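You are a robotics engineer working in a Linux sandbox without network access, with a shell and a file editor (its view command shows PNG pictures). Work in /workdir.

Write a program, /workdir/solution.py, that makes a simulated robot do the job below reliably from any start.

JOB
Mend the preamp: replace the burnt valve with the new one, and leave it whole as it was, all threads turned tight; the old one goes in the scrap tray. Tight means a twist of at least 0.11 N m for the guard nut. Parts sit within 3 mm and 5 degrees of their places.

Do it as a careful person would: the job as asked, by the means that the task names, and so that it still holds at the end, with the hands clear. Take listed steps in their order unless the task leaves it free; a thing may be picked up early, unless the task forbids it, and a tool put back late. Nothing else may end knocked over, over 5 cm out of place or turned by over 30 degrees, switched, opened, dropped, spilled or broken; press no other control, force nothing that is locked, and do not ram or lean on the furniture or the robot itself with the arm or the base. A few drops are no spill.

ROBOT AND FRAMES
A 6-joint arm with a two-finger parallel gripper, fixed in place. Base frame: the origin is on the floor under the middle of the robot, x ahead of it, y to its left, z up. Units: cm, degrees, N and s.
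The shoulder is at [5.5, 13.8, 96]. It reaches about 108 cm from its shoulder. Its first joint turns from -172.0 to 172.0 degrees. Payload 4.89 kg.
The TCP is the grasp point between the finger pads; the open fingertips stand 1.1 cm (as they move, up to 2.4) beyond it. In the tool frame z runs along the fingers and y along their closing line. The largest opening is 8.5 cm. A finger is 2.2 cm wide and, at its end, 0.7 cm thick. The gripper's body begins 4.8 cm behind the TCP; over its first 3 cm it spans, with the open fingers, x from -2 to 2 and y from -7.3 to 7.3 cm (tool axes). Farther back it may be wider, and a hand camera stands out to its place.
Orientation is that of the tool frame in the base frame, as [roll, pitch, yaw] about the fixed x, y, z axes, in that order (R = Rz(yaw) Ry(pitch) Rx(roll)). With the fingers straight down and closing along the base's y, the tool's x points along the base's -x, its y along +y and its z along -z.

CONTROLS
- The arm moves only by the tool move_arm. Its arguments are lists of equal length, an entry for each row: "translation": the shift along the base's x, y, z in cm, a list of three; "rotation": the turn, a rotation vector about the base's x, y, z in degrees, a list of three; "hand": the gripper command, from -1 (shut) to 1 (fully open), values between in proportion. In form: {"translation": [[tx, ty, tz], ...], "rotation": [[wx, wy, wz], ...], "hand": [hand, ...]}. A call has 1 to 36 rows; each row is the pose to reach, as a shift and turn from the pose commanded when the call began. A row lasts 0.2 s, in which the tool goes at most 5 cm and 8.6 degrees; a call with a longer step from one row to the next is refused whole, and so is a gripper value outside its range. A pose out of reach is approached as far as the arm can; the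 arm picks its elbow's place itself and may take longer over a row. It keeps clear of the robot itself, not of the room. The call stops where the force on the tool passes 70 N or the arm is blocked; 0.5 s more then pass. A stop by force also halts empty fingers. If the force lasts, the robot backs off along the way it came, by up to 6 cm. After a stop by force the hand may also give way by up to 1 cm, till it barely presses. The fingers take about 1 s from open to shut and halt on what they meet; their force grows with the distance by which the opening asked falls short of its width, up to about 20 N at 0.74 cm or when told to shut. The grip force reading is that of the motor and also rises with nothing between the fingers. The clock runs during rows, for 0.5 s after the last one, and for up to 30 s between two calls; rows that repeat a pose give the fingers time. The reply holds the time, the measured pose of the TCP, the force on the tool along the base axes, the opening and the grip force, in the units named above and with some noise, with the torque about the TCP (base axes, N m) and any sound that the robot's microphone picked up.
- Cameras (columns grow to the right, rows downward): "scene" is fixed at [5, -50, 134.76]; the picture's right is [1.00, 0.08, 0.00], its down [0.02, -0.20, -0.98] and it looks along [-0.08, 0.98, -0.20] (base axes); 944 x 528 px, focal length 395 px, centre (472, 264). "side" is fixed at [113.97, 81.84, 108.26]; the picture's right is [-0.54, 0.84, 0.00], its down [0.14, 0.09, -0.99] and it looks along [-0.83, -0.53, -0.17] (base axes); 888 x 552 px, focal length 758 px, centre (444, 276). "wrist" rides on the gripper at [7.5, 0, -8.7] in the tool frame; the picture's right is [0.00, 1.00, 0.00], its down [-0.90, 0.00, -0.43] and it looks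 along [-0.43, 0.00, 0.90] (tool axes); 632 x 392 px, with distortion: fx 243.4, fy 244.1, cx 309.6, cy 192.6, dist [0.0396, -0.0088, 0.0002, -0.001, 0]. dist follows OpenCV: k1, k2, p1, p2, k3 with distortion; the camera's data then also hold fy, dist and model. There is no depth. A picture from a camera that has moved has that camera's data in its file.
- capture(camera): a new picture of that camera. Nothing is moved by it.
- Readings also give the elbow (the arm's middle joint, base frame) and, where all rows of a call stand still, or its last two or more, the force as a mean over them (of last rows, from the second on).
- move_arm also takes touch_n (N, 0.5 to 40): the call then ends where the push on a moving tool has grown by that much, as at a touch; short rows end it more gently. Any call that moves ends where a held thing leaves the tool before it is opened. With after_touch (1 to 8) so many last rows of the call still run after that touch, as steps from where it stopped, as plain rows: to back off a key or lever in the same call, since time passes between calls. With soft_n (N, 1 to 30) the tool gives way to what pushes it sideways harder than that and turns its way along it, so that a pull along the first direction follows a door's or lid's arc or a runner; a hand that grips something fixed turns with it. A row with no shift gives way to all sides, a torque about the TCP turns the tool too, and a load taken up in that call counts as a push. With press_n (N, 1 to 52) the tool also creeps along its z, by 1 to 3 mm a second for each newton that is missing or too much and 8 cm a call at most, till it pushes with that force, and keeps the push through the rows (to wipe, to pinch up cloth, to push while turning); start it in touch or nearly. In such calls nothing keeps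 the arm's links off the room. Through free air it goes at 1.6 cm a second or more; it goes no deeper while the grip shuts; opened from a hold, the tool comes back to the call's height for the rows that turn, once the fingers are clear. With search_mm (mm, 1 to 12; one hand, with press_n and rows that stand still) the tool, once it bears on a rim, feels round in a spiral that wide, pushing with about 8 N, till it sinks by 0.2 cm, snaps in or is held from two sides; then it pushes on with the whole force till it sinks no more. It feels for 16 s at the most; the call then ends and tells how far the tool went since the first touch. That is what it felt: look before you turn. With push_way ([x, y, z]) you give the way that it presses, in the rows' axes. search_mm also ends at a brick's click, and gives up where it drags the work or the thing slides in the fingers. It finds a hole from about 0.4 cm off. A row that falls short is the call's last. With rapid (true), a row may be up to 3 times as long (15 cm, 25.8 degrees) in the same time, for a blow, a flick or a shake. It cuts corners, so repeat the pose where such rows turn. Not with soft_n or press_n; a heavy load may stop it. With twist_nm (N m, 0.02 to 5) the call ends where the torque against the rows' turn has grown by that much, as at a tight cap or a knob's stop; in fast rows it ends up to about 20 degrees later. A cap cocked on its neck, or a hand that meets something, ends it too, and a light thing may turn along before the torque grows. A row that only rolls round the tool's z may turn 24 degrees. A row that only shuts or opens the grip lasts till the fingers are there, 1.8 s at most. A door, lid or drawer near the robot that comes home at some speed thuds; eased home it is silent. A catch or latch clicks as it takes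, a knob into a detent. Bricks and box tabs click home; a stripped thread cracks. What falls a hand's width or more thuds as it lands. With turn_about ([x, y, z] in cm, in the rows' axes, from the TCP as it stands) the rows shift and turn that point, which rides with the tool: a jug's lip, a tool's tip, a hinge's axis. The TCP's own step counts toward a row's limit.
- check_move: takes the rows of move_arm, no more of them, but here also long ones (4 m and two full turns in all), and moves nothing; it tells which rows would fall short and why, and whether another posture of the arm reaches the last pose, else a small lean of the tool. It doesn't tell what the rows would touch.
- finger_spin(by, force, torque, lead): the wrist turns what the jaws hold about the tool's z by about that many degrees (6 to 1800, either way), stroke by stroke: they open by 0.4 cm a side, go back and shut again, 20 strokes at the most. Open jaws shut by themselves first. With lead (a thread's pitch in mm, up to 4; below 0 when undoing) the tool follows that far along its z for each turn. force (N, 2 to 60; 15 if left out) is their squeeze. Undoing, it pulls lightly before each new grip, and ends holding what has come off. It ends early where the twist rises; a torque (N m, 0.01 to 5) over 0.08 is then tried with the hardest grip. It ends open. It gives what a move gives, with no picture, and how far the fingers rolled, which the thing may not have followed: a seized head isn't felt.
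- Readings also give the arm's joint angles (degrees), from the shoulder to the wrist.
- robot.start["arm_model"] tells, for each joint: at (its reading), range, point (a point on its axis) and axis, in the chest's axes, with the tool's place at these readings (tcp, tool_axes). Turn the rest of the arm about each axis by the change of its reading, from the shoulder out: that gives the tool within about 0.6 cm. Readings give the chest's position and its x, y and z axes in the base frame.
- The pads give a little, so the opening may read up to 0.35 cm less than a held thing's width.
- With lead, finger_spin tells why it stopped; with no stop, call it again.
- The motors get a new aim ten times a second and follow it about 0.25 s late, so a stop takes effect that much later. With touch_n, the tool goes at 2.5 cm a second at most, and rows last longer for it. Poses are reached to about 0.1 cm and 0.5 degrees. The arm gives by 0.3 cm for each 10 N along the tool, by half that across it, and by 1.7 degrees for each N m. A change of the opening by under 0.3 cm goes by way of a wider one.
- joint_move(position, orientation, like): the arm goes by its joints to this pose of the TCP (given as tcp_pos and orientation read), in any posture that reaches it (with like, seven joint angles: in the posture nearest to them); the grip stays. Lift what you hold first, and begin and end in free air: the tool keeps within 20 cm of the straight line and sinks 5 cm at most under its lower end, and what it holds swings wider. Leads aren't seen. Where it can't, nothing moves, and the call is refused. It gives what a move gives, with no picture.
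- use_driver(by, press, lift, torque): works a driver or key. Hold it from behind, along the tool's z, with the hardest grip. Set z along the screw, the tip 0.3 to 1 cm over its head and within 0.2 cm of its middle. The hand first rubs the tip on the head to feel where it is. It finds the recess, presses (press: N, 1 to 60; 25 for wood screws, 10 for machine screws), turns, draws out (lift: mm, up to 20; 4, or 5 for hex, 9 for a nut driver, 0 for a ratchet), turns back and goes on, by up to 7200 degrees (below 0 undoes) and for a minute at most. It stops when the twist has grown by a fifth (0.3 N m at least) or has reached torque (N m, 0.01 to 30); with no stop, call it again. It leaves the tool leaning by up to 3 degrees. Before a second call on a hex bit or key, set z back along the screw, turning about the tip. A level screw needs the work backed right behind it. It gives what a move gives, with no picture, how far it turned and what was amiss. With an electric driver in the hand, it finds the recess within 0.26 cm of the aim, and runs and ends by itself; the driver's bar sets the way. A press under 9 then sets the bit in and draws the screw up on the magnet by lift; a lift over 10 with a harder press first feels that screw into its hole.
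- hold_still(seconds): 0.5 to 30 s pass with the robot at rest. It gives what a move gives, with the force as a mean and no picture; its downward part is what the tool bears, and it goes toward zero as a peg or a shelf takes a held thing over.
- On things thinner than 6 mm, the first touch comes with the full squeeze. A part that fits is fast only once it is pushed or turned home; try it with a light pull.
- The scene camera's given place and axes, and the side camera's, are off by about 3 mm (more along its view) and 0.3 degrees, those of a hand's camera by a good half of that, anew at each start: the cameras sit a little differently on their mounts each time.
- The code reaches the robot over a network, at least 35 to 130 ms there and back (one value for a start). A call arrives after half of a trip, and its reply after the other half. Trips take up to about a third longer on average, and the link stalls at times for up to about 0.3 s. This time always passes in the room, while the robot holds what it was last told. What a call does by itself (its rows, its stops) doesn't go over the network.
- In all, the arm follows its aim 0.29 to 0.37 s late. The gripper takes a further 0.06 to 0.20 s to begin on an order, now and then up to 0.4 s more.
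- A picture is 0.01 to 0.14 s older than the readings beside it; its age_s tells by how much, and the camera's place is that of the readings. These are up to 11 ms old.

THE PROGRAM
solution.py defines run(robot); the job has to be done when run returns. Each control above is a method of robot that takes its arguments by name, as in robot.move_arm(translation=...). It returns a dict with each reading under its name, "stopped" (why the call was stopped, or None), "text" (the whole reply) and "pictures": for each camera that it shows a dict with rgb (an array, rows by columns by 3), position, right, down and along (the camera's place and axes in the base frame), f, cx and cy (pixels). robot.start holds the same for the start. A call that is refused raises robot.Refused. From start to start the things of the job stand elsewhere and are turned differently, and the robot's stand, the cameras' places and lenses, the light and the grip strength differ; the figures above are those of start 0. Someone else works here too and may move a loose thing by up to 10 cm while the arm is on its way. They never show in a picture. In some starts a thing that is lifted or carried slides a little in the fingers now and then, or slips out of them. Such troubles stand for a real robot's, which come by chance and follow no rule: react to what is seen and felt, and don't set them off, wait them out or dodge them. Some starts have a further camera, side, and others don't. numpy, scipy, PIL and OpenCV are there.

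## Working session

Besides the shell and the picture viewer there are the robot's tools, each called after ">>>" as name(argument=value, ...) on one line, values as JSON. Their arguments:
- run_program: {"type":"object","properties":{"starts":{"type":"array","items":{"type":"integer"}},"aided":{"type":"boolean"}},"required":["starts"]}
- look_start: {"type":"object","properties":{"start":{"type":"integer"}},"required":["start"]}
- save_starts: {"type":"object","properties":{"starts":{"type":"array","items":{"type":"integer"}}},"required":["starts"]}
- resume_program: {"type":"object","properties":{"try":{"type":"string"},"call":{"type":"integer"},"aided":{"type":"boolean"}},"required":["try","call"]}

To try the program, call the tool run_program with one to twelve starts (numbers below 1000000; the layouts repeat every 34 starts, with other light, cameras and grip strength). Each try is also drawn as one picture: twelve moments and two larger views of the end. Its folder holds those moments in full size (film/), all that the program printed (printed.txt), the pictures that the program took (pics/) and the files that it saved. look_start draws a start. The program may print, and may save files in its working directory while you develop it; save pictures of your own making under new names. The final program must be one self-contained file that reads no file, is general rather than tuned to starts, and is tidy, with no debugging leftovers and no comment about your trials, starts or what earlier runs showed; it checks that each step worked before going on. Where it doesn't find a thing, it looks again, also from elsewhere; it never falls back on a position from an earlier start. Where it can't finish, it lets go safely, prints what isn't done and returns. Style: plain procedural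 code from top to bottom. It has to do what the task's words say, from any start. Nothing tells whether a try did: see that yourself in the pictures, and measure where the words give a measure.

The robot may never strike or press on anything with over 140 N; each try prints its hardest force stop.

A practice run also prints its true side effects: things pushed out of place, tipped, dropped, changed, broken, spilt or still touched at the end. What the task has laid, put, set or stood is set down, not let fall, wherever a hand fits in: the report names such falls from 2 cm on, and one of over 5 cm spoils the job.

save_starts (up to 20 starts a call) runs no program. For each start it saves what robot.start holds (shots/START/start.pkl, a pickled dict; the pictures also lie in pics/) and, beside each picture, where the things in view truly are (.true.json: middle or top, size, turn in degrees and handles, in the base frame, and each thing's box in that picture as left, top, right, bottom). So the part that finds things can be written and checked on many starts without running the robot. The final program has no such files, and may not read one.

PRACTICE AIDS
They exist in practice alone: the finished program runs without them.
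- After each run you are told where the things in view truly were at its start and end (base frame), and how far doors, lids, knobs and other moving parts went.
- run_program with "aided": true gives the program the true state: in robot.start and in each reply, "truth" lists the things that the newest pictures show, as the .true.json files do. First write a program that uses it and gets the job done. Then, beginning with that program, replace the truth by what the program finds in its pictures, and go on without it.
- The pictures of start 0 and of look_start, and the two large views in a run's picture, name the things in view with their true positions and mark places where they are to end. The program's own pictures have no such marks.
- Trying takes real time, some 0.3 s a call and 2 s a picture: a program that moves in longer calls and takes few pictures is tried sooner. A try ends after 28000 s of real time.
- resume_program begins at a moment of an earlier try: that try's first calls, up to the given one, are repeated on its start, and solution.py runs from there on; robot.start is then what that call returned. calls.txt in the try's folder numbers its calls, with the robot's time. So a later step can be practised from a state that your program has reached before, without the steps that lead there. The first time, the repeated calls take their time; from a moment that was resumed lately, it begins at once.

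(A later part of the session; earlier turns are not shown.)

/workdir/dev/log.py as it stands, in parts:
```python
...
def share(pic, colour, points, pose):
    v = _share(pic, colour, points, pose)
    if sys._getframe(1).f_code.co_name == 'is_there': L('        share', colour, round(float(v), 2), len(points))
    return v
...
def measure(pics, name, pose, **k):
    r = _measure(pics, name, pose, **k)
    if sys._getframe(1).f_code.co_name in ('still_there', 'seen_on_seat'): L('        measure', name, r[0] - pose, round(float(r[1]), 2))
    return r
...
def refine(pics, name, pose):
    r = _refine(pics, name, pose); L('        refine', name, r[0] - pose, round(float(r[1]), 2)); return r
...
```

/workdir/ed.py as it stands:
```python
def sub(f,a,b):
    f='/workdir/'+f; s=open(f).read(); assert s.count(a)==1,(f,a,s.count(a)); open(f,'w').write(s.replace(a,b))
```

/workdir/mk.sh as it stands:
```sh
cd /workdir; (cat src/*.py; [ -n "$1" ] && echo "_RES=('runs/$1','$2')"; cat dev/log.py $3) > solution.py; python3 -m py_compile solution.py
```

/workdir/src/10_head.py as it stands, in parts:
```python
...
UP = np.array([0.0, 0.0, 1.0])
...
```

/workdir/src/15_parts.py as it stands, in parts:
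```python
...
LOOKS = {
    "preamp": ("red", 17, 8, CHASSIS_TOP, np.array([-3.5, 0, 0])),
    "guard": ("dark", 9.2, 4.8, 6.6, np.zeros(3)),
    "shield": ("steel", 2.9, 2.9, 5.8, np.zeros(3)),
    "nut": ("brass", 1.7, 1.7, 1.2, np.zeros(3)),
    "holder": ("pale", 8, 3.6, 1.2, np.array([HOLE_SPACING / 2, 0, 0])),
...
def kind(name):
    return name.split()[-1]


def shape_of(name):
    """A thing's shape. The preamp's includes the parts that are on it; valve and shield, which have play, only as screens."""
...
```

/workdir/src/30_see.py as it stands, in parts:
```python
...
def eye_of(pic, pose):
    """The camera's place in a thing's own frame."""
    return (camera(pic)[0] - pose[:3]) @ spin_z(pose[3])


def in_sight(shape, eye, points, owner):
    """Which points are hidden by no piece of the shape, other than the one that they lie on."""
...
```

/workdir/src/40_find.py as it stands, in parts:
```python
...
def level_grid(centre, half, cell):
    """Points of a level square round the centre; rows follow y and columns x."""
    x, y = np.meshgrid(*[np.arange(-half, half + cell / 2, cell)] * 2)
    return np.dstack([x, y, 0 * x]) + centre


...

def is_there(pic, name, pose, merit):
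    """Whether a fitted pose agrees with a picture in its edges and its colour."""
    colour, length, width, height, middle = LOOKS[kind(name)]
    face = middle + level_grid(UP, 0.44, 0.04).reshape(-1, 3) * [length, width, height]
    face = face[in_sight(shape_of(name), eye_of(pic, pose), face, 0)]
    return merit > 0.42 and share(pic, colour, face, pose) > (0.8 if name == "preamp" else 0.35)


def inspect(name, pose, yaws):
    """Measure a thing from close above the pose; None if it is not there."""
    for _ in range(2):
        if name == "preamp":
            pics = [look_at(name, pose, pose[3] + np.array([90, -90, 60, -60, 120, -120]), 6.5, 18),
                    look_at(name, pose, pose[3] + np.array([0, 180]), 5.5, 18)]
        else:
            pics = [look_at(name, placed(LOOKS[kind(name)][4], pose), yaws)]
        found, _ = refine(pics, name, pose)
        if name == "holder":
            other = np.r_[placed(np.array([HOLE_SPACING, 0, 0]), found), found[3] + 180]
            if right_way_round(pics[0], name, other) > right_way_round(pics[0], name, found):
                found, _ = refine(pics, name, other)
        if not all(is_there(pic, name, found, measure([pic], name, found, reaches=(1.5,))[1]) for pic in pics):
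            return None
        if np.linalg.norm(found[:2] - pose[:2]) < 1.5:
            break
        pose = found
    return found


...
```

```bash
cd /workdir && python3 - <<'E'
from ed import sub
sub('src/40_find.py','''def is_there(pic, name, pose, merit):
    """Whether a fitted pose agrees with a picture in its edges and its colour."""
    colour, length, width, height, middle = LOOKS[kind(name)]
    face = middle + level_grid(UP, 0.44, 0.04).reshape(-1, 3) * [length, width, height]
    face = face[in_sight(shape_of(name), eye_of(pic, pose), face, 0)]
    return merit > 0.42 and share(pic, colour, face, pose) > (0.8 if name == "preamp" else 0.35)
''','''def is_there(pics, name, pose, merit):
    """Whether a fitted pose agrees with the pictures in its edges and its colour."""
    colour, length, width, height, middle = LOOKS[kind(name)]
    face = middle + level_grid(UP, 0.44, 0.04).reshape(-1, 3) * [length, width, height]
    shares = [share(pic, colour, face[in_sight(shape_of(name), eye_of(pic, pose), face, 0)], pose) for pic in pics]
    return merit > 0.42 and np.mean(shares) > (0.65 if name == "preamp" else 0.35)
''')
sub('src/40_find.py','found, _ = refine(pics, name, pose)','found, merit = refine(pics, name, pose)')
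sub('src/40_find.py','found, _ = refine(pics, name, other)','found, merit = refine(pics, name, other)')
sub('src/40_find.py','if not all(is_there(pic, name, found, measure([pic], name, found, reaches=(1.5,))[1]) for pic in pics):','if not is_there(pics, name, found, merit):')
sub('dev/log.py',"if sys._getframe(1).f_code.co_name == 'is_there':","if 'is_there' in (sys._getframe(1).f_code.co_name, sys._getframe(2).f_code.co_name):")
E
./mk.sh; grep -hE "measure" runs/028_start1*/log.txt | awk '{printf "%s %s; ", $3, $NF}'; echo; grep -hE "refine" runs/028_start1*/log.txt | awk '{printf "%s %s; ", $3, $NF}'
```

```text
holder 0.94; new 0.42; shield 0.82; shield 0.85; guard 0.9; guard 0.77; inner 0.86; inner 0.84; outer 0.84; outer 0.84; holder 1.0; new 0.58; shield 0.82; shield 0.91; guard 0.89; guard 0.75; inner 0.7; inner 0.81; outer 1.0; 
holder 0.94; tray 0.84; preamp 0.92; outer 0.82; preamp 0.91; inner 0.84; preamp 0.92; guard 0.71; preamp 0.77; shield 0.79; tray 0.82; preamp 0.86; tray 0.7; holder 0.97; preamp 0.92; shield 0.77; preamp 0.88; guard 0.78; preamp 0.93; inner 0.88; preamp 0.85; outer 0.84; preamp 0.7; holder 0.96; tray 0.94; preamp 0.79; outer 0.75; preamp 0.84; inner 0.73; preamp 0.78; guard 0.89; preamp 0.79; shield 0.83; tray 0.97; preamp 0.79; tray 0.78; holder 0.99; preamp 0.79; shield 0.92; preamp 0.76; guard 0.91; preamp 0.75; inner 0.75; preamp 0.67; preamp 0.69; outer 0.75; preamp 0.59; preamp 0.61; preamp 0.62; preamp 0.21; 
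```

>>> run_program(starts=[0,2,3,4,5,6,7,8,9,11,12,15], aided=true)

```text
start 0: the program ran to its end; ended at 1402 s after 386 calls; force stops 0; side effects: none; picture: runs/029_start0/film.png
truly, at the start (base frame, cm): valve preamp middle [60.1, 46.7, 81.6], turned -79.0 degrees; valve shield middle [61.2, 43.4, 82.8], turned -79.0 degrees; valve guard middle [61.2, 43.4, 83.2], turned -79.0 degrees; new valve middle [71.9, 39.1, 79.2], turned -59.0 degrees; guard nut middle [60.5, 46.9, 87.1], turned -79.0 degrees; guard nut middle [61.9, 39.8, 87.1], turned -79.0 degrees; scrap top [42.7, 60.4, 76.4], turned -56.0 degrees; valve holder middle [73.8, 40.3, 76.6], turned -59.0 degrees
truly, at the end (base frame, cm): valve preamp middle [60.1, 46.7, 81.6], turned -78.0 degrees; valve shield middle [61.2, 43.4, 82.8], turned -78.0 degrees; valve guard middle [61.2, 43.4, 83.2], turned -78.0 degrees; new valve middle [61.2, 43.4, 82.7], turned -59.0 degrees; guard nut middle [60.5, 46.9, 87.1], turned -90.0 degrees; guard nut middle [61.9, 39.8, 87.1], turned -96.0 degrees; burnt valve middle [42.6, 60.3, 79.0], turned -79.0 degrees; scrap top [42.7, 60.4, 76.4], turned -56.0 degrees; valve holder middle [73.8, 40.3, 76.6], turned -59.0 degrees; scrap tray middle [42.7, 60.4, 77.1], turned -56.0 degrees; tool drawer middle [66.8, 43.5, 62.3], slid to 0.0 (shut 0.0, open 32.0); pliers middle [63.5, 74.2, 76.8], turned -17.0 degrees
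truly, parts that move: tool drawer slides from 0 (shut) to 320 (open) mm: 0 at the start, 0 to 0 on the way, 0 at the end; cleaning cupboard door turns from 0 (shut) to 100 (open) degrees: 0 at the start, 0 to 0 on the way, 0 at the end; heat knob turns from 0 (shut) to 270 (open) degrees: 0 at the start, 0 to 0 on the way, 0 at the end
Done: the new valve is in, the preamp is closed and tight, and the burnt valve is in the scrap tray.
t 1402.4 real 1719

start 2: the program ran to its end; ended at 1422 s after 427 calls; force stops 0; side effects: none; picture: runs/029_start2/film.png
truly, at the start (base frame, cm): valve preamp middle [58.5, 46.4, 81.6], turned -31.0 degrees; valve shield middle [61.7, 44.9, 82.8], turned -31.0 degrees; valve guard middle [61.7, 44.9, 83.2], turned -31.0 degrees; new valve middle [68.7, 36.1, 79.2], turned -31.0 degrees; guard nut middle [58.6, 46.8, 87.1], turned -31.0 degrees; guard nut middle [64.8, 43.1, 87.1], turned -31.0 degrees; scrap top [61.5, 62.9, 76.4], turned -29.0 degrees
truly, at the end (base frame, cm): valve preamp middle [58.5, 46.4, 81.6], turned -31.0 degrees; valve shield middle [61.7, 45.0, 82.8], turned -31.0 degrees; valve guard middle [61.7, 44.9, 83.2], turned -30.0 degrees; new valve middle [61.7, 44.9, 82.7], turned -32.0 degrees; guard nut middle [58.6, 46.8, 87.1], turned 147.0 degrees; guard nut middle [64.8, 43.1, 87.1], turned -44.0 degrees; burnt valve middle [61.5, 62.9, 79.0], turned -31.0 degrees; scrap top [61.5, 62.9, 76.4], turned -29.0 degrees; valve holder middle [69.9, 38.0, 76.6], turned -31.0 degrees; scrap tray middle [61.5, 62.9, 77.1], turned -29.0 degrees; tool drawer middle [70.3, 47.0, 62.3], slid to 0.0 (shut 0.0, open 32.0); pliers middle [67.0, 77.7, 76.8], turned -17.0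 degrees
truly, parts that move: tool drawer slides from 0 (shut) to 320 (open) mm: 0 at the start, 0 to 0 on the way, 0 at the end; heat knob turns from 0 (shut) to 270 (open) degrees: 0 at the start, 0 to 0 on the way, 0 at the end
Done: the new valve is in, the preamp is closed and tight, and the burnt valve is in the scrap tray.
t 1421.4 real 1761

start 3: the program ran to its end; ended at 1595 s after 418 calls; force stops 0; side effects: none; picture: runs/029_start3/film.png
truly, at the start (base frame, cm): valve preamp middle [71.2, 39.1, 81.6], turned -33.0 degrees; valve shield middle [74.4, 37.6, 82.8], turned -33.0 degrees; valve guard middle [74.4, 37.6, 83.2], turned -33.0 degrees; new valve middle [76.8, 22.8, 79.2], turned -32.0 degrees; guard nut middle [71.4, 39.5, 87.1], turned -33.0 degrees; guard nut middle [77.4, 35.6, 87.1], turned -33.0 degrees; scrap top [57.2, 52.2, 76.4], turned -48.0 degrees; scrap tray middle [57.2, 52.2, 77.1], turned -48.0 degrees
truly, at the end (base frame, cm): valve preamp middle [71.2, 39.1, 81.6], turned -33.0 degrees; valve shield middle [74.4, 37.5, 82.8], turned -33.0 degrees; valve guard middle [74.4, 37.5, 83.2], turned -33.0 degrees; new valve middle [74.4, 37.5, 82.7], turned -20.0 degrees; guard nut middle [71.4, 39.5, 87.1], turned -160.0 degrees; guard nut middle [77.4, 35.6, 87.1], turned -49.0 degrees; burnt valve middle [57.3, 52.1, 79.0], turned -33.0 degrees; scrap top [57.2, 52.2, 76.4], turned -48.0 degrees; valve holder middle [77.9, 24.7, 76.6], turned -32.0 degrees; scrap tray middle [57.2, 52.2, 77.1], turned -48.0 degrees; pliers middle [77.6, 67.2, 76.8], turned -17.0 degrees; tool drawer middle [80.9, 36.4, 62.3], slid to 0.0 (shut 0.0, open 32.0); open pedal shell middle [98.6, 62.6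, 77.8], turned -69.0 degrees
truly, parts that move: tool drawer slides from 0 (shut) to 320 (open) mm: 0 at the start, 0 to 0 on the way, 0 at the end; cleaning cupboard door turns from 0 (shut) to 100 (open) degrees: 0 at the start, 0 to 0 on the way, 0 at the end; lead drawer slides from 0 (shut) to 320 (open) mm: 0 at the start, 0 to 0 on the way, 0 at the end
Done: the new valve is in, the preamp is closed and tight, and the burnt valve is in the scrap tray.
t 1595.0 real 1972

start 4: the program ran to its end; ended at 1374 s after 404 calls; force stops 0; side effects: none; picture: runs/029_start4/film.png
truly, at the start (base frame, cm): valve preamp middle [68.3, 45.6, 81.6], turned -55.0 degrees; valve shield middle [70.6, 42.9, 82.8], turned -55.0 degrees; valve guard middle [70.6, 43.0, 83.2], turned -55.0 degrees; new valve middle [89.9, 32.4, 79.2], turned -17.0 degrees; guard nut middle [68.6, 45.9, 87.1], turned -55.0 degrees; guard nut middle [72.7, 40.0, 87.1], turned -55.0 degrees; scrap top [84.3, 49.9, 76.4], turned 3.0 degrees
truly, at the end (base frame, cm): valve preamp middle [68.3, 45.6, 81.6], turned -55.0 degrees; valve shield middle [70.7, 42.9, 82.8], turned -55.0 degrees; valve guard middle [70.6, 42.9, 83.2], turned -55.0 degrees; new valve middle [70.7, 42.9, 82.7], turned -17.0 degrees; guard nut middle [68.6, 45.9, 87.1], turned -124.0 degrees; guard nut middle [72.7, 40.0, 87.1], turned -76.0 degrees; burnt valve middle [83.7, 49.5, 79.0], turned -130.0 degrees; scrap top [84.3, 49.9, 76.4], turned 3.0 degrees; scrap tray middle [84.3, 49.9, 77.1], turned 3.0 degrees; valve holder middle [90.6, 34.5, 76.6], turned -17.0 degrees; pliers middle [81.2, 70.7, 76.8], turned -17.0 degrees; tool drawer middle [84.5, 39.9, 62.3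], slid to 0.0 (shut 0.0, open 32.0)
truly, parts that move: tool drawer slides from 0 (shut) to 320 (open) mm: 0 at the start, 0 to 0 on the way, 0 at the end
Done: the new valve is in, the preamp is closed and tight, and the burnt valve is in the scrap tray.
t 1374.0 real 1790

start 5: the program ran to its end; ended at 1400 s after 384 calls; force stops 0; side effects: none; picture: runs/029_start5/film.png
truly, at the start (base frame, cm): valve preamp middle [71.2, 38.9, 81.6], turned -57.0 degrees; valve shield middle [73.4, 36.2, 82.8], turned -57.0 degrees; valve guard middle [73.4, 36.2, 83.2], turned -57.0 degrees; new valve middle [83.1, 25.2, 79.2], turned -13.0 degrees; guard nut middle [71.5, 39.2, 87.1], turned -57.0 degrees; guard nut middle [75.3, 33.1, 87.1], turned -57.0 degrees; scrap top [60.8, 56.5, 76.4], turned -47.0 degrees
truly, at the end (base frame, cm): valve preamp middle [71.2, 38.9, 81.6], turned -58.0 degrees; valve shield middle [73.4, 36.2, 82.8], turned -58.0 degrees; valve guard middle [73.4, 36.2, 83.2], turned -57.0 degrees; new valve middle [73.4, 36.1, 82.7], turned -21.0 degrees; guard nut middle [71.4, 39.2, 87.1], turned 150.0 degrees; guard nut middle [75.3, 33.1, 87.1], turned 135.0 degrees; burnt valve middle [60.7, 56.4, 79.0], turned -57.0 degrees; scrap top [60.8, 56.5, 76.4], turned -47.0 degrees; valve holder middle [83.6, 27.4, 76.6], turned -13.0 degrees; scrap tray middle [60.8, 56.5, 77.1], turned -47.0 degrees; tool drawer middle [80.9, 36.4, 62.3], slid to 0.0 (shut 0.0, open 32.0); pliers middle [77.6, 67.1, 76.8], turned -17.0 degrees
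truly, parts that move: tool drawer slides from 0 (shut) to 320 (open) mm: 0 at the start, 0 to 0 on the way, 0 at the end; cleaning cupboard door turns from 0 (shut) to 100 (open) degrees: 0 at the start, 0 to 0 on the way, 0 at the end
Done: the new valve is in, the preamp is closed and tight, and the burnt valve is in the scrap tray.
t 1399.9 real 1820

start 6: the program ran to its end; ended at 1396 s after 387 calls; force stops 0; side effects: none; picture: runs/029_start6/film.png
truly, at the start (base frame, cm): valve preamp middle [70.2, 35.0, 81.6], turned -34.0 degrees; valve shield middle [73.3, 33.4, 82.8], turned -34.0 degrees; valve guard middle [73.3, 33.4, 83.2], turned -34.0 degrees; new valve middle [77.0, 22.8, 79.2], turned -68.0 degrees; guard nut middle [70.3, 35.4, 87.1], turned -34.0 degrees; guard nut middle [76.3, 31.4, 87.1], turned -34.0 degrees; scrap top [60.8, 51.0, 76.4], turned -13.0 degrees; valve holder middle [79.0, 23.6, 76.6], turned -68.0 degrees
truly, at the end (base frame, cm): valve preamp middle [70.2, 35.0, 81.6], turned -34.0 degrees; valve shield middle [73.3, 33.4, 82.8], turned -34.0 degrees; valve guard middle [73.4, 33.3, 83.2], turned -34.0 degrees; new valve middle [73.3, 33.4, 82.7], turned -68.0 degrees; guard nut middle [70.3, 35.4, 87.1], turned -53.0 degrees; guard nut middle [76.3, 31.4, 87.1], turned 151.0 degrees; burnt valve middle [60.8, 50.8, 79.0], turned -34.0 degrees; scrap top [60.8, 51.0, 76.4], turned -13.0 degrees; valve holder middle [79.0, 23.6, 76.6], turned -68.0 degrees; scrap tray middle [60.8, 51.0, 77.1], turned -13.0 degrees; tool drawer middle [77.4, 32.9, 62.3], slid to 0.0 (shut 0.0, open 32.0); pliers middle [74.1, 63.6, 76.8], turned -17.0 degrees; open pedal shell middle [95.1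, 59.1, 77.8], turned -69.0 degrees
truly, parts that move: tool drawer slides from 0 (shut) to 320 (open) mm: 0 at the start, 0 to 0 on the way, 0 at the end; heat knob turns from 0 (shut) to 270 (open) degrees: 0 at the start, 0 to 0 on the way, 0 at the end; cleaning cupboard door turns from 0 (shut) to 100 (open) degrees: 0 at the start, 0 to 0 on the way, 0 at the end
Done: the new valve is in, the preamp is closed and tight, and the burnt valve is in the scrap tray.
t 1395.7 real 1704

start 7: the program ran to its end; ended at 1366 s after 382 calls; force stops 0; side effects: none; picture: runs/029_start7/film.png
truly, at the start (base frame, cm): valve preamp middle [70.5, 39.6, 81.6], turned -49.0 degrees; valve shield middle [73.1, 37.2, 82.8], turned -49.0 degrees; valve guard middle [73.1, 37.2, 83.2], turned -49.0 degrees; new valve middle [88.0, 31.0, 79.2], turned -38.0 degrees; guard nut middle [70.7, 39.9, 87.1], turned -49.0 degrees; guard nut middle [75.4, 34.5, 87.1], turned -49.0 degrees; scrap top [83.9, 50.8, 76.4], turned -102.0 degrees
truly, at the end (base frame, cm): valve preamp middle [70.5, 39.6, 81.6], turned -50.0 degrees; valve shield middle [73.1, 37.1, 82.8], turned -49.0 degrees; valve guard middle [73.0, 37.1, 83.2], turned -49.0 degrees; new valve middle [73.1, 37.2, 82.7], turned -38.0 degrees; guard nut middle [70.7, 39.9, 87.1], turned -66.0 degrees; guard nut middle [75.4, 34.4, 87.1], turned -71.0 degrees; burnt valve middle [83.2, 50.3, 79.0], turned 10.0 degrees; scrap top [83.9, 50.8, 76.4], turned -102.0 degrees; valve holder middle [89.3, 32.7, 76.6], turned -38.0 degrees; scrap tray middle [83.9, 50.8, 77.1], turned -102.0 degrees; tool drawer middle [80.9, 36.4, 62.3], slid to 0.0 (shut 0.0, open 32.0); pliers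 middle [77.6, 67.2, 76.8], turned -17.0 degrees
truly, parts that move: tool drawer slides from 0 (shut) to 320 (open) mm: 0 at the start, 0 to 0 on the way, 0 at the end; heat knob turns from 0 (shut) to 270 (open) degrees: 0 at the start, 0 to 0 on the way, 0 at the end; cleaning cupboard door turns from 0 (shut) to 100 (open) degrees: 0 at the start, 0 to 0 on the way, 0 at the end
Done: the new valve is in, the preamp is closed and tight, and the burnt valve is in the scrap tray.
t 1365.9 real 1743

start 8: the program ran to its end; ended at 1492 s after 468 calls; force stops 0; side effects: none; picture: runs/029_start8/film.png
truly, at the start (base frame, cm): valve preamp middle [66.6, 43.7, 81.6], turned -95.0 degrees; valve shield middle [66.7, 40.1, 82.8], turned -95.0 degrees; valve guard middle [66.7, 40.1, 83.2], turned -95.0 degrees; new valve middle [83.4, 37.4, 79.2], turned -41.0 degrees; guard nut middle [67.0, 43.7, 87.1], turned -95.0 degrees; guard nut middle [66.4, 36.6, 87.1], turned -95.0 degrees; scrap top [55.8, 60.6, 76.4], turned -49.0 degrees
truly, at the end (base frame, cm): valve preamp middle [66.6, 43.7, 81.6], turned -95.0 degrees; valve shield middle [66.7, 40.1, 82.8], turned -81.0 degrees; valve guard middle [66.7, 40.2, 83.2], turned -96.0 degrees; new valve middle [66.7, 40.1, 82.7], turned -39.0 degrees; guard nut middle [67.0, 43.7, 87.1], turned -121.0 degrees; guard nut middle [66.3, 36.5, 87.1], turned -83.0 degrees; burnt valve middle [55.8, 60.5, 79.0], turned -95.0 degrees; scrap top [55.8, 60.6, 76.4], turned -49.0 degrees; valve holder middle [85.0, 39.1, 76.6], turned -41.0 degrees; scrap tray middle [55.8, 60.6, 77.1], turned -49.0 degrees; tool drawer middle [77.4, 40.0, 62.3], slid to 0.0 (shut 0.0, open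 32.0); pliers middle [74.1, 70.7, 76.8], turned -17.0 degrees
truly, parts that move: tool drawer slides from 0 (shut) to 320 (open) mm: 0 at the start, 0 to 0 on the way, 0 at the end; cleaning cupboard door turns from 0 (shut) to 100 (open) degrees: 0 at the start, 0 to 0 on the way, 0 at the end
Done: the new valve is in, the preamp is closed and tight, and the burnt valve is in the scrap tray.
t 1491.7 real 1795

start 9: the program ran to its end; ended at 867 s after 258 calls; force stops 0; side effects: none; picture: runs/029_start9/film.png
truly, at the start (base frame, cm): valve preamp middle [59.7, 49.9, 81.6], turned -75.0 degrees; valve shield middle [61.0, 46.6, 82.8], turned -75.0 degrees; valve guard middle [61.0, 46.6, 83.2], turned -75.0 degrees; new valve middle [75.1, 44.7, 79.2], turned -64.0 degrees; guard nut middle [60.1, 50.1, 87.1], turned -75.0 degrees; guard nut middle [61.9, 43.1, 87.1], turned -75.0 degrees; scrap top [50.3, 67.6, 76.4], turned -52.0 degrees
truly, at the end (base frame, cm): valve preamp middle [59.7, 49.9, 81.6], turned -75.0 degrees; valve shield middle [86.5, 16.1, 78.9], turned -75.0 degrees; valve guard middle [76.5, 29.0, 79.3], turned -75.0 degrees; new valve middle [68.6, 28.6, 78.6], turned 46.0 degrees; guard nut middle [66.0, 33.6, 76.6], turned 46.0 degrees; guard nut middle [47.4, 53.0, 76.6], turned 86.0 degrees; burnt valve middle [50.2, 67.5, 79.0], turned -92.0 degrees; scrap top [50.3, 67.6, 76.4], turned -52.0 degrees; valve holder middle [77.1, 45.6, 76.6], turned -65.0 degrees
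truly, parts that move: tool drawer slides from 0 (shut) to 320 (open) mm: 0 at the start, 0 to 0 on the way, 0 at the end; cleaning cupboard door turns from 0 (shut) to 100 (open) degrees: 0 at the start, 0 to 0 on the way, 0 at the end; lead drawer slides from 0 (shut) to 320 (open) mm: 0 at the start, 0 to 0 on the way, 0 at the end; heat knob turns from 0 (shut) to 270 (open) degrees: 0 at the start, 0 to 0 on the way, 0 at the end
Stopped: the new valve could not be set down. Not done: put on the new valve; put on the shield; put on the guard; put on the inner nut; put on the outer nut.
t 867.3 real 1133

start 11: the program ran to its end; ended at 1416 s after 417 calls; force stops 0; side effects: none; picture: runs/029_start11/film.png
truly, at the start (base frame, cm): valve preamp middle [80.4, 43.5, 81.6], turned -44.0 degrees; valve shield middle [83.2, 41.3, 82.8], turned -44.0 degrees; valve guard middle [83.2, 41.3, 83.2], turned -44.0 degrees; new valve middle [65.5, 27.5, 79.2], turned -54.0 degrees; guard nut middle [80.7, 43.8, 87.1], turned -44.0 degrees; guard nut middle [85.8, 38.8, 87.1], turned -44.0 degrees; scrap top [57.8, 39.3, 76.4], turned -13.0 degrees
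truly, at the end (base frame, cm): valve preamp middle [80.4, 43.4, 81.6], turned -45.0 degrees; valve shield middle [83.1, 41.3, 82.8], turned -44.0 degrees; valve guard middle [83.2, 41.2, 83.2], turned -45.0 degrees; new valve middle [83.2, 41.3, 82.7], turned -55.0 degrees; guard nut middle [80.6, 43.8, 87.1], turned -72.0 degrees; guard nut middle [85.8, 38.7, 87.1], turned -67.0 degrees; burnt valve middle [57.7, 39.2, 79.0], turned -44.0 degrees; scrap top [57.8, 39.3, 76.4], turned -13.0 degrees; valve holder middle [67.3, 28.8, 76.6], turned -54.0 degrees; open pedal shell middle [95.1, 59.1, 77.8], turned -69.0 degrees; scrap tray middle [57.8, 39.3, 77.1], turned -13.0 degrees; pedal circuit board middle [107.1, 50.6, 77.0], turned -41.0 degrees; pliers middle [74.1, 63.6, 76.8], turned -17.0 degrees; tool drawer middle [77.4, 32.9, 62.3], slid to 0.0 (shut 0.0, open 32.0); heat knob middle [113.5, 61.9, 82.2], turned to 0.0 degrees (shut 0.0, open 270.0); solder reel middle [105.3, 66.5, 77.4], turned -25.0 degrees
truly, parts that move: tool drawer slides from 0 (shut) to 320 (open) mm: 0 at the start, 0 to 0 on the way, 0 at the end; heat knob turns from 0 (shut) to 270 (open) degrees: 0 at the start, 0 to 0 on the way, 0 at the end
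Done: the new valve is in, the preamp is closed and tight, and the burnt valve is in the scrap tray.
t 1416.2 real 1776

start 12: the program ran to its end; ended at 1054 s after 359 calls; force stops 0; side effects: none; picture: runs/029_start12/film.png
truly, at the start (base frame, cm): valve preamp middle [51.2, 49.9, 81.6], turned -50.0 degrees; valve shield middle [53.8, 47.4, 82.8], turned -50.0 degrees; valve guard middle [53.8, 47.4, 83.2], turned -50.0 degrees; new valve middle [68.7, 37.7, 79.2], turned -32.0 degrees; guard nut middle [51.5, 50.2, 87.1], turned -50.0 degrees; guard nut middle [56.1, 44.6, 87.1], turned -50.0 degrees; scrap top [63.5, 55.8, 76.4], turned -54.0 degrees
truly, at the end (base frame, cm): valve preamp middle [51.2, 49.9, 81.6], turned -50.0 degrees; valve shield middle [53.8, 47.5, 82.8], turned -51.0 degrees; valve guard middle [53.8, 47.4, 84.3], turned -48.0 degrees; new valve middle [68.7, 37.7, 79.2], turned -32.0 degrees; guard nut middle [79.3, 46.8, 76.6], turned 101.0 degrees; guard nut middle [49.7, 68.8, 76.6], turned 104.0 degrees; scrap top [63.5, 55.8, 76.4], turned -54.0 degrees
truly, parts that move: tool drawer slides from 0 (shut) to 320 (open) mm: 0 at the start, 0 to 0 on the way, 0 at the end; heat knob turns from 0 (shut) to 270 (open) degrees: 0 at the start, 0 to 0 on the way, 0 at the end; soldering station switch turns from -12 (shut) to 12 (open) degrees: -12 at the start, -12 to -12 on the way, -12 at the end
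Stopped: the preamp was not found. Not done: take off the shield; take off the burnt valve; put on the new valve; put on the shield; put on the guard; put on the inner nut; put on the outer nut.
t 1053.5 real 1422

start 15: the program ran to its end; ended at 1575 s after 525 calls; force stops 0; side effects: none; picture: runs/029_start15/film.png
truly, at the start (base frame, cm): valve preamp middle [76.9, 44.8, 81.6], turned -24.0 degrees; valve shield middle [80.2, 43.8, 82.8], turned -24.0 degrees; valve guard middle [80.2, 43.8, 83.2], turned -24.0 degrees; new valve middle [87.6, 33.9, 79.2], turned -41.0 degrees; guard nut middle [76.9, 45.2, 87.1], turned -24.0 degrees; guard nut middle [83.5, 42.3, 87.1], turned -24.0 degrees; scrap top [60.4, 42.9, 76.4], turned -48.0 degrees; scrap tray middle [60.4, 42.9, 77.1], turned -48.0 degrees
truly, at the end (base frame, cm): valve preamp middle [76.9, 44.7, 81.6], turned -24.0 degrees; valve shield middle [80.2, 43.7, 82.8], turned -24.0 degrees; valve guard middle [80.2, 43.7, 83.2], turned -25.0 degrees; new valve middle [80.2, 43.7, 82.7], turned -40.0 degrees; guard nut middle [76.9, 45.1, 87.1], turned 178.0 degrees; guard nut middle [83.5, 42.2, 87.1], turned 167.0 degrees; burnt valve middle [60.4, 42.8, 79.0], turned -24.0 degrees; scrap top [60.4, 42.9, 76.4], turned -48.0 degrees; valve holder middle [89.0, 35.5, 76.6], turned -41.0 degrees; scrap tray middle [60.4, 42.9, 77.1], turned -48.0 degrees; pliers middle [77.6, 67.1, 76.8], turned -17.0 degrees; open pedal shell middle [98.6, 62.6, 77.8], turned -69.0 degrees; tool drawer middle [80.9, 36.4, 62.3], slid to 0.0 (shut 0.0, open 32.0); pedal circuit board middle [110.7, 54.1, 77.0], turned -41.0 degrees
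truly, parts that move: tool drawer slides from 0 (shut) to 320 (open) mm: 0 at the start, 0 to 0 on the way, 0 at the end; heat knob turns from 0 (shut) to 270 (open) degrees: 0 at the start, 0 to 0 on the way, 0 at the end; cleaning cupboard door turns from 0 (shut) to 100 (open) degrees: 0 at the start, 0 to 0 on the way, 0 at the end
Done: the new valve is in, the preamp is closed and tight, and the burnt valve is in the scrap tray.
t 1574.5 real 1983
```

```bash
cd /workdir && python3 sm.py runs/029_* | head -200
```

```text
029_start0  | survey | -outer | -inner | -guard | -shield | -burnt | +new s+0.00 .03S .03 | +shield s+0.00 .06 .06 | +guard 1.10 s+0.00 .00 .00 | +inner .81 s+0.01 .49 .49 | +outer .82 s+0.02 .49 .49 END 1402.4
029_start11  | survey | -outer | -inner | -guard | -shield | -burnt | +new s+0.22 -.20S -.20 | +shield s+0.00 .10 .10 | +guard !straddle@864.1 ?guard@865.8 1.06 s-0.04 .06 .05 | +inner .80 s+0.00 .52 .52 | +outer .84 s+0.04 .80 .47 .47 END 1416.2
029_start12  | survey | -outer | -inner | -guard [564.3 Lost guard] !seen_on_seat@568.9 ?guard@570.7 | -shield ?preamp@608.6 ?preamp@619.9 ?preamp@631.1 ?preamp@640.0 ?preamp@670.5 [687.8 GiveUp the preamp was not found] ?preamp@699.4 ?preamp@710.8 ?preamp@722.2 ?preamp@742.5 ?preamp@764.5 ?preamp@780.3 ?preamp@794.0 ?preamp@811.7 [819.6 GiveUp the preamp was not found] ?preamp@831.2 ?preamp@842.5 ?preamp@851.7 ?preamp@862.5 ?preamp@882.6 ?preamp@904.3 ?preamp@925.1 [942.7 GiveUp the preamp was not found] ?preamp@954.4 ?preamp@965.8 ?preamp@974.7 ?preamp@985.6 ?preamp@994.2 ?preamp@1022.5 [1051.0 GiveUp the preamp was not found] END 1053.5
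029_start15  | survey | -outer | -inner | -guard | -shield | -burnt | +new s+0.00 .02S .02 | +shield s+0.00 .06 .01 | +guard 1.08 s-0.02 .03 .02 | +inner .80 s+0.00 .78 .77 .78 .80 .80 .78 .80 .78 .50 .59 | +outer .79 s-0.01 .79 .78 .79 .80 .79 .72 .80 .79 .80 .77 .78 .79 .65 .80 .75 .59 .76 END 1574.5
029_start2  | survey | -outer | -inner | -guard | -shield | -burnt | +new s+0.00 .01S .01 | +shield s+0.00 .26 .09 | +guard 1.11 s+0.01 1.04 -.00 -.00 | +inner !take_up@900.1 ?inner@901.9 .79 s-0.01 .81 .49 .49 | +outer .80 s+0.00 .72 .47 .47 END 1421.4
029_start3  | survey | -outer | -inner | -guard | -shield | -burnt | +new s+0.00 .12 .00S | +shield s+0.00 .09 .08 | +guard !take_up@831.1 ?guard@837.9 1.10 s+0.00 .02 -.01 | +inner .80 s+0.00 .80 .49 .49 | +outer .87 s+0.07 .81 .54 .54 END 1595.0
029_start4  | survey | -outer | -inner | -guard | -shield | -burnt | +new s+0.00 .12 -.01S | +shield s+0.00 .01 .01 | +guard 1.07 s-0.03 -.00 -.01 | +inner .81 s+0.01 .73 .78 .81 .82 .72 .81 .63 .51 | +outer .80 s+0.00 .47 .47 END 1374.0
029_start5  | survey | -outer | -inner | -guard | -shield | -burnt | +new s+0.00 .11 .01S | +shield s+0.00 -.01 -.01 | +guard 1.12 s+0.02 .00 -.01 | +inner .82 s+0.02 .48 .48 | +outer .84 s+0.04 .44 .44 END 1399.9
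029_start6  | survey | -outer | -inner | -guard | -shield | -burnt | +new s+0.00 .01S .01 | +shield s+0.00 .05 .05 | +guard 1.11 s+0.01 .00 .00 | +inner .79 s-0.01 .48 .48 | +outer !take_up@1151.5 ?outer@1153.2 .82 s+0.02 .47 .47 END 1395.7
029_start7  | survey | -outer | -inner | -guard | -shield | -burnt | +new s+0.28 -.29S -.29 | +shield s+0.00 -.02 -.02 | +guard 1.05 s-0.05 .04 .02 | +inner .81 s+0.01 .66 .48 .48 | +outer .79 s-0.01 .49 .49 END 1365.9
029_start8  | survey | -outer | -inner | -guard | -shield | -burnt | +new s+1.67 -1.66S !feel_in@736.0 <737.6 pop> s-0.75 -.78 -.90S !feel_in@768.6 <770.3 pop> [788.7 GiveUp the new valve did not go on] s+0.20 -.18S -.18 | +shield s+0.00 -.01 -.01 | +guard 1.12 s+0.02 -.00 -.01 | +inner .81 s+0.01 .72 .47 .47 | +outer .84 s+0.04 .76 .72 .73 .70 .73 .79 .44 .44 END 1491.7
029_start9  | survey | -outer | -inner | -guard | -shield | -burnt | +new s+2.34 !feel_in@735.9 s+0.00 !feel_in@772.0 !set_down@794.9 !set_down@813.5 !set_down@833.0 [833.0 GiveUp the new valve could not be set down] !set_down@852.5 END 867.3
```

```bash
cd /workdir && wc -l src/*.py dev/log.py && cat src/10_head.py src/15_parts.py src/20_arm.py
```

```text
   25 src/10_head.py
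   98 src/15_parts.py
  166 src/20_arm.py
  132 src/30_see.py
   66 src/35_look.py
  214 src/40_find.py
  218 src/50_hold.py
  201 src/60_job.py
  105 dev/log.py
 1225 total
"""Replace the burnt valve of the preamp, working from the wrist camera and from touch.

Lengths are in cm and angles in degrees. A pose is [x, y, z of the foot, yaw].
"""
from itertools import permutations, product

import cv2
import numpy as np
from scipy.optimize import least_squares
from scipy.spatial.transform import Rotation

UP = np.array([0.0, 0.0, 1.0])
S = {}                  # the robot, its commanded pose, its last reading, its load and what is known of the bench
WHERE = {}              # the pose of each thing that stands on the bench
FITTED = set()          # the parts that are on the preamp
MOUNT = np.zeros(6)     # correction to the wrist camera's given place and axes


class GiveUp(Exception):
    """A step could not be done."""


class Lost(Exception):
    """The named part is not in the fingers, or not on its seat, when it should be."""


# ---------------------------------------------------------------- the things

CHASSIS_TOP, GUARD_TOP, STUD_TOP, NUT_TOP, STUD_X = 3.9, 10.5, 11.3, 11.7, 3.6
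HOLE_SPACING, HOLDER_FLOOR, TRAY_FLOOR = 4.4, 0.6, 0.4
# Shapes, each from its own foot. The preamp's origin is under its socket, the holder's under its valve.
# Box: x0, x1, y0, y1, z0, z1, edge radius, tint (1 if it is redder than its ground, -1 if less red).
# Round: x, y, radius, z0, z1, edge radius. Hole: x, y, radius, z. A screen is a box that takes up room but has no edges to go by.
SHAPES = {
    "chassis": dict(boxes=[(-11.99, 4.99, -3.99, 3.99, 0, CHASSIS_TOP, 0.25, 1)],
                    rounds=[(0, 0, 1.13, CHASSIS_TOP, 4.7, 0.05)], holes=[(0, 0, 0.68, 4.68)],
                    screens=[(-11.6, -6.6, -2.7, 2.7, CHASSIS_TOP, 9)]),
    "stud": dict(rounds=[(0, 0, 0.2, CHASSIS_TOP, STUD_TOP, 0.05)]),
    "guard": dict(boxes=[(-4.6, 4.6, -2.4, 2.4, 0, 6.61, 0, -1)], holes=[(-STUD_X, 0, 0.28, 6.6), (STUD_X, 0, 0.28, 6.6)]),
    "nut": dict(rounds=[(0, 0, 0.82, 0, 1.2, 0.01)], holes=[(0, 0, 0.28, 1.2)]),
    "shield": dict(rounds=[(0, 0, 1.43, 0, 5.8, 0.1)], holes=[(0, 0, 0.49, 5.78)]),
    "valve": dict(rounds=[(0, 0, 1.05, 1, 4.6, 0.1)]),
    "holder": dict(boxes=[(-1.8, 6.2, -1.8, 1.8, 0, 1.2, 0.02, -1)], holes=[(HOLE_SPACING, 0, 0.66, 1.2)],
                   screens=[(-1, 1, -1, 1, 1.2, 5.8)]),
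    "tray": dict(boxes=[(-4.75, 4.75, -3.75, 3.75, 0, 2.2, 0.1, -1)]),
}
# Where each part's foot belongs on the preamp: x, z.
SEATS = {"inner nut": (-STUD_X, GUARD_TOP), "outer nut": (STUD_X, GUARD_TOP), "guard": (0, CHASSIS_TOP),
         "shield": (0, CHASSIS_TOP), "burnt valve": (0, 4.1), "new valve": (0, 4.1)}
# From a part's foot: its width, the TCP's height in the grip and the height of the face that meets the preamp first.
# From its seat: how high it stands when it is still free, when it has missed, and when it has gone on.
# Then how far aside its seat may be sought, the push that sends it home, the most pull, and the hand's most lean.
PARTS = {
    "nut": dict(width=1.7, grip=2.6, lead=0, free=1.6, missed=0.8, on=0.5, seek=0.3, push=3, pull=8, lean=4),
    "guard": dict(width=4.8, grip=5.9, lead=6.5, free=2, missed=1.1, on=0, seek=0.4, push=5, pull=15, lean=6),
    "shield": dict(width=2.9, grip=5.6, lead=0, free=6.2, missed=0.8, on=0, seek=0.13, push=5, pull=15, lean=6),
    "valve": dict(width=2.1, grip=4.9, lead=0, free=1.4, missed=0.6, on=0, seek=0.3, push=9, pull=30, lean=35),
}
# Ranges of log(red/green), log(green/blue) and log(green), each less that of the bench's wood.
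COLOURS = {
    "red": ((0.15, 2), (-0.8, -0.1), (-3, -0.3)),
    "blue": ((-2, -0.5), (-2, -0.55), (-2, 0.3)),
    "pale": ((-0.28, -0.1), (-0.5, -0.22), (-0.5, 1)),
    "dark": ((-0.32, -0.1), (-0.65, -0.25), (-3, -0.55)),
    "steel": ((-0.38, -0.12), (-0.75, -0.27), (-2, 1)),
    "brass": ((-0.2, 0.25), (0.13, 2), (-2, 1)),
    "wood": ((-0.09, 0.09), (-0.16, 0.12), (-1.0, 0.4)),
}
# The face by which a thing is spotted: colour, length, width, height, and its middle from the thing's origin.
LOOKS = {
    "preamp": ("red", 17, 8, CHASSIS_TOP, np.array([-3.5, 0, 0])),
    "guard": ("dark", 9.2, 4.8, 6.6, np.zeros(3)),
    "shield": ("steel", 2.9, 2.9, 5.8, np.zeros(3)),
    "nut": ("brass", 1.7, 1.7, 1.2, np.zeros(3)),
    "holder": ("pale", 8, 3.6, 1.2, np.array([HOLE_SPACING / 2, 0, 0])),
    "tray": ("blue", 9.5, 7.5, 1.6, np.zeros(3)),
}


def kind(name):
    return name.split()[-1]


def shape_of(name):
    """A thing's shape. The preamp's includes the parts that are on it; valve and shield, which have play, only as screens."""
    pieces = [(SHAPES.get(kind(name)), 0, 0)]
    if name == "preamp":
        pieces = [(SHAPES["chassis"], 0, 0), (SHAPES["stud"], -STUD_X, 0), (SHAPES["stud"], STUD_X, 0)]
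        for part in sorted(FITTED):
            screen = dict(screens=[np.ravel(box, "F") for box in solids(shape_of(part))])
            pieces.append((screen if kind(part) in ("shield", "valve") else SHAPES[kind(part)], *SEATS[part]))
    whole = dict(boxes=[], rounds=[], holes=[], screens=[])
    for piece, x, z in pieces:
        shifts = dict(boxes=(x, x, 0, 0, z, z, 0, 0), rounds=(x, 0, 0, z, z, 0), holes=(x, 0, 0, z), screens=(x, x, 0, 0, z, z))
        for form, items in piece.items():
            whole[form] += [np.add(item, shifts[form]) for item in items]
    return whole


def solids(shape):
    """Bounding boxes of a shape's pieces, as (low corner, high corner)."""
    boxes = [b[:6] for b in shape["boxes"]] + [(x - r, x + r, y - r, y + r, z0, z1) for x, y, r, z0, z1, _ in shape["rounds"]]
    return [(np.array(b[0::2]), np.array(b[1::2])) for b in boxes + shape["screens"]]


def placed(points, pose):
    return points @ spin_z(pose[3]).T + pose[:3]


def seat(name):
    """The pose at which a part belongs on the preamp."""
    x, z = SEATS[name]
    return np.r_[placed(np.array([x, 0, z]), WHERE["preamp"]), WHERE["preamp"][3]]


def hand_solids(narrow, wide):
    """The fingers, their links, the body and the camera as boxes in the tool frame, over a range of openings."""
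    boxes, tip = [], np.interp(narrow, (3, 5.5, 8.5), (2.4, 2, 1.2))
    for side in (-1, 1):
        boxes += [((-1.15, side * narrow / 2, tip - 3.8), (1.15, side * (wide / 2 + 0.9), tip)),
                  ((-2, side * min(narrow / 2, 2.5), -4.8), (2, side * (wide / 2 + 3), tip - 3.8))]
    return boxes + [((-2, -7.3, -7.8), (2, 7.3, -4.8)), ((-4, -7.3, -14), (4, 7.3, -7.8)), ((-6.5, -2.5, -14), (10, 2.5, -8))]


# ---------------------------------------------------------------- the arm

def turn(vector):
    return Rotation.from_rotvec(vector, degrees=True).as_matrix()


def turn_vector(R):
    return Rotation.from_matrix(R).as_rotvec(degrees=True)


def spin_z(angle):
    c, s = np.cos(np.radians(angle)), np.sin(np.radians(angle))
    return np.array([[c, -s, 0], [s, c, 0], [0, 0, 1]])


def wrap(angle, period=360):
    return (angle + period / 2) % period - period / 2


def unit(v):
    return v / max(np.linalg.norm(v), 1e-9)


def pointing(yaw, lean=0.0):
    """Tool axes with the fingers down; a positive lean raises the camera."""
    return spin_z(yaw) @ np.diag([-1.0, 1.0, -1.0]) @ turn([0, lean, 0])


def measured():
    r = S["reading"]
    return np.array(r["tcp_pos"], float), Rotation.from_euler("xyz", r["orientation"], degrees=True).as_matrix()


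def note(reading):
    """Keep a reply, and take the measured pose as the commanded one."""
    S["reading"] = reading
    S["heard"] += reading.get("heard") or ""
    S["p"], S["R"] = measured()
    return reading


def learn_arm(start):
    """Link lengths from the arm's description."""
    model = start["arm_model"]
    point, axis = np.array(model["point"]), np.array(model["axis"])
    S["base"] = np.array(start["chest position"]) + point[0]
    S["span"] = sum(np.linalg.norm(np.cross(point[b] - point[a], axis[1])) for a, b in ((1, 3), (3, 4)))
    S["side"] = (point[6] - point[0]) @ axis[1]
    S["wrist"] = (point[4] - point[6]) @ axis[5]
    S["hand"] = (np.array(model["tcp"]) - point[5]) @ axis[6]


def posture(p, R):
    """Spare reach, first joint and last joint for a tool pose."""
    w = p - S["hand"] * R[:, 2] - S["base"]
    first = np.arctan2(w[1], w[0]) - np.arcsin(min(S["side"] / np.hypot(w[0], w[1]), 1))
    across = np.array([-np.sin(first), np.cos(first), 0])
    back = unit(np.cross(across, R[:, 2]))
    spare = S["span"] - np.linalg.norm(w + S["wrist"] * back - S["side"] * across)
    return spare, np.degrees(first), np.degrees(np.arctan2(-back @ R[:, 1], back @ R[:, 0]))


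def reachable(p, R, spare=0.5):
    left, _, last = posture(p, R)
    return left > spare and abs(last) < 168


def outward(p):
    return unit((p - S["base"]) * [1, 1, 0])


def within_reach(p, R):
    """The point, drawn toward the base as far as it lies out of reach."""
    while posture(p, R)[0] < 0.1:
        p = p - 0.05 * outward(p)
    return p


def tilt_and_yaw(p, R):
    """Split tool axes into a tilt and a yaw that the last joint can reach without passing its stop."""
    tilt = unit(np.cross(-UP, R[:, 2])) * np.degrees(np.arccos(np.clip(-R[2, 2], -1, 1)))
    level = turn(-tilt) @ R
    _, first, last = posture(p, R)
    return tilt, first - last + wrap(np.degrees(np.arctan2(-level[1, 0], -level[0, 0])) - first + last)


def send(poses, **stops):
    """One call of move_arm through these poses."""
    reading = S["robot"].move_arm(
        translation=[(p - S["p"]).tolist() for p, _ in poses],
        rotation=[turn_vector(R @ S["R"].T).tolist() for _, R in poses],
        hand=[float(np.clip(S["width"] / 4.25 - 1, -1, 1))] * len(poses), **stops)
    note(reading)
    if not reading["stopped"] and np.linalg.norm(poses[-1][0] - S["p"]) < 0.6:
        S["p"], S["R"] = poses[-1]
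    if S["load"] and reading["opening"] < PARTS[kind(S["load"])]["width"] - 0.6:
        name, S["load"] = S["load"], None
        raise Lost(name)
    return reading


def move(p=None, R=None, step=3.5, rest=0, **stops):
    """Go straight to a pose; with touch_n, return whether something was touched on the way."""
    p = S["p"] if p is None else np.array(p, float)
    R = S["R"] if R is None else R
    p0, (tilt0, yaw0), (tilt1, yaw1) = S["p"], tilt_and_yaw(S["p"], S["R"]), tilt_and_yaw(p, R)
    angle = np.hypot(np.linalg.norm(tilt1 - tilt0), yaw1 - yaw0)
    n = int(np.ceil(max(np.linalg.norm(p - p0) / step, angle / 7.5, 1e-6)))
    poses = []
    for f in np.minimum(np.arange(1, n + rest + 1) / n, 1):
        axes = turn(tilt0 + f * (tilt1 - tilt0)) @ pointing(yaw0 + f * (yaw1 - yaw0))
        poses.append((within_reach(p0 + f * (p - p0), axes), axes))
    rows = 20 if angle > 150 else 36
    for k in range(0, len(poses), rows):
        reading = send(poses[k:k + rows], **stops)
        if reading["stopped"]:
            if "touch_n" in stops:
                return True
            raise GiveUp("the arm was stopped: " + reading["stopped"])
    return False


def fingers(width):
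    """Set the opening (0 grips) and return the opening that is reached."""
    S["width"] = width
    return send([(S["p"], S["R"])] * 3)["opening"]


def settle(point, R, offset=np.zeros(3), tolerance=0.04):
    """Bring a point of the tool frame to a place, trimming the command till the measured pose agrees."""
    move(point - R @ offset, R, step=1, rest=1)
    for _ in range(6):
        at, axes = measured()
        miss, twist = point - at - axes @ offset, turn_vector(R @ axes.T)
        if np.linalg.norm(miss[:2]) < tolerance and abs(miss[2]) < 0.12 and np.linalg.norm(twist) < 0.5:
            return
        trim = turn(0.5 * twist)
        move(S["p"] + 0.7 * miss - (trim @ axes - axes) @ offset, trim @ S["R"], rest=1)


def safe_height():
    """Lowest height of the TCP at which the hand and its load pass over the preamp."""
    return S["bench"] + NUT_TOP + 1.2 + max(2.4, (S["foot"] @ S["upright"] @ -UP) if S["load"] else 0)


def rise():
    if S["p"][2] < safe_height() - 0.3:
        move([*S["p"][:2], safe_height()], step=1.5)


def travel(p, R, rest=0):
    """Rise to a safe height and cross over to the point above p."""
    rise()
    move([*p[:2], max(safe_height(), p[2])], R, rest=rest)


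def descend(p, step=0.6, touch_n=4):
    """Go down to p, plumb as far as reach allows; whether something was touched on the way."""
    top = np.r_[p[:2], S["p"][2]]
    while top[2] > p[2] and posture(top, S["R"])[0] < 0.1:
        top[2] -= 0.25
    if top[2] < S["p"][2] and move(top, step=step, touch_n=touch_n):
        return True
    return move(p, step=step, touch_n=touch_n)
```

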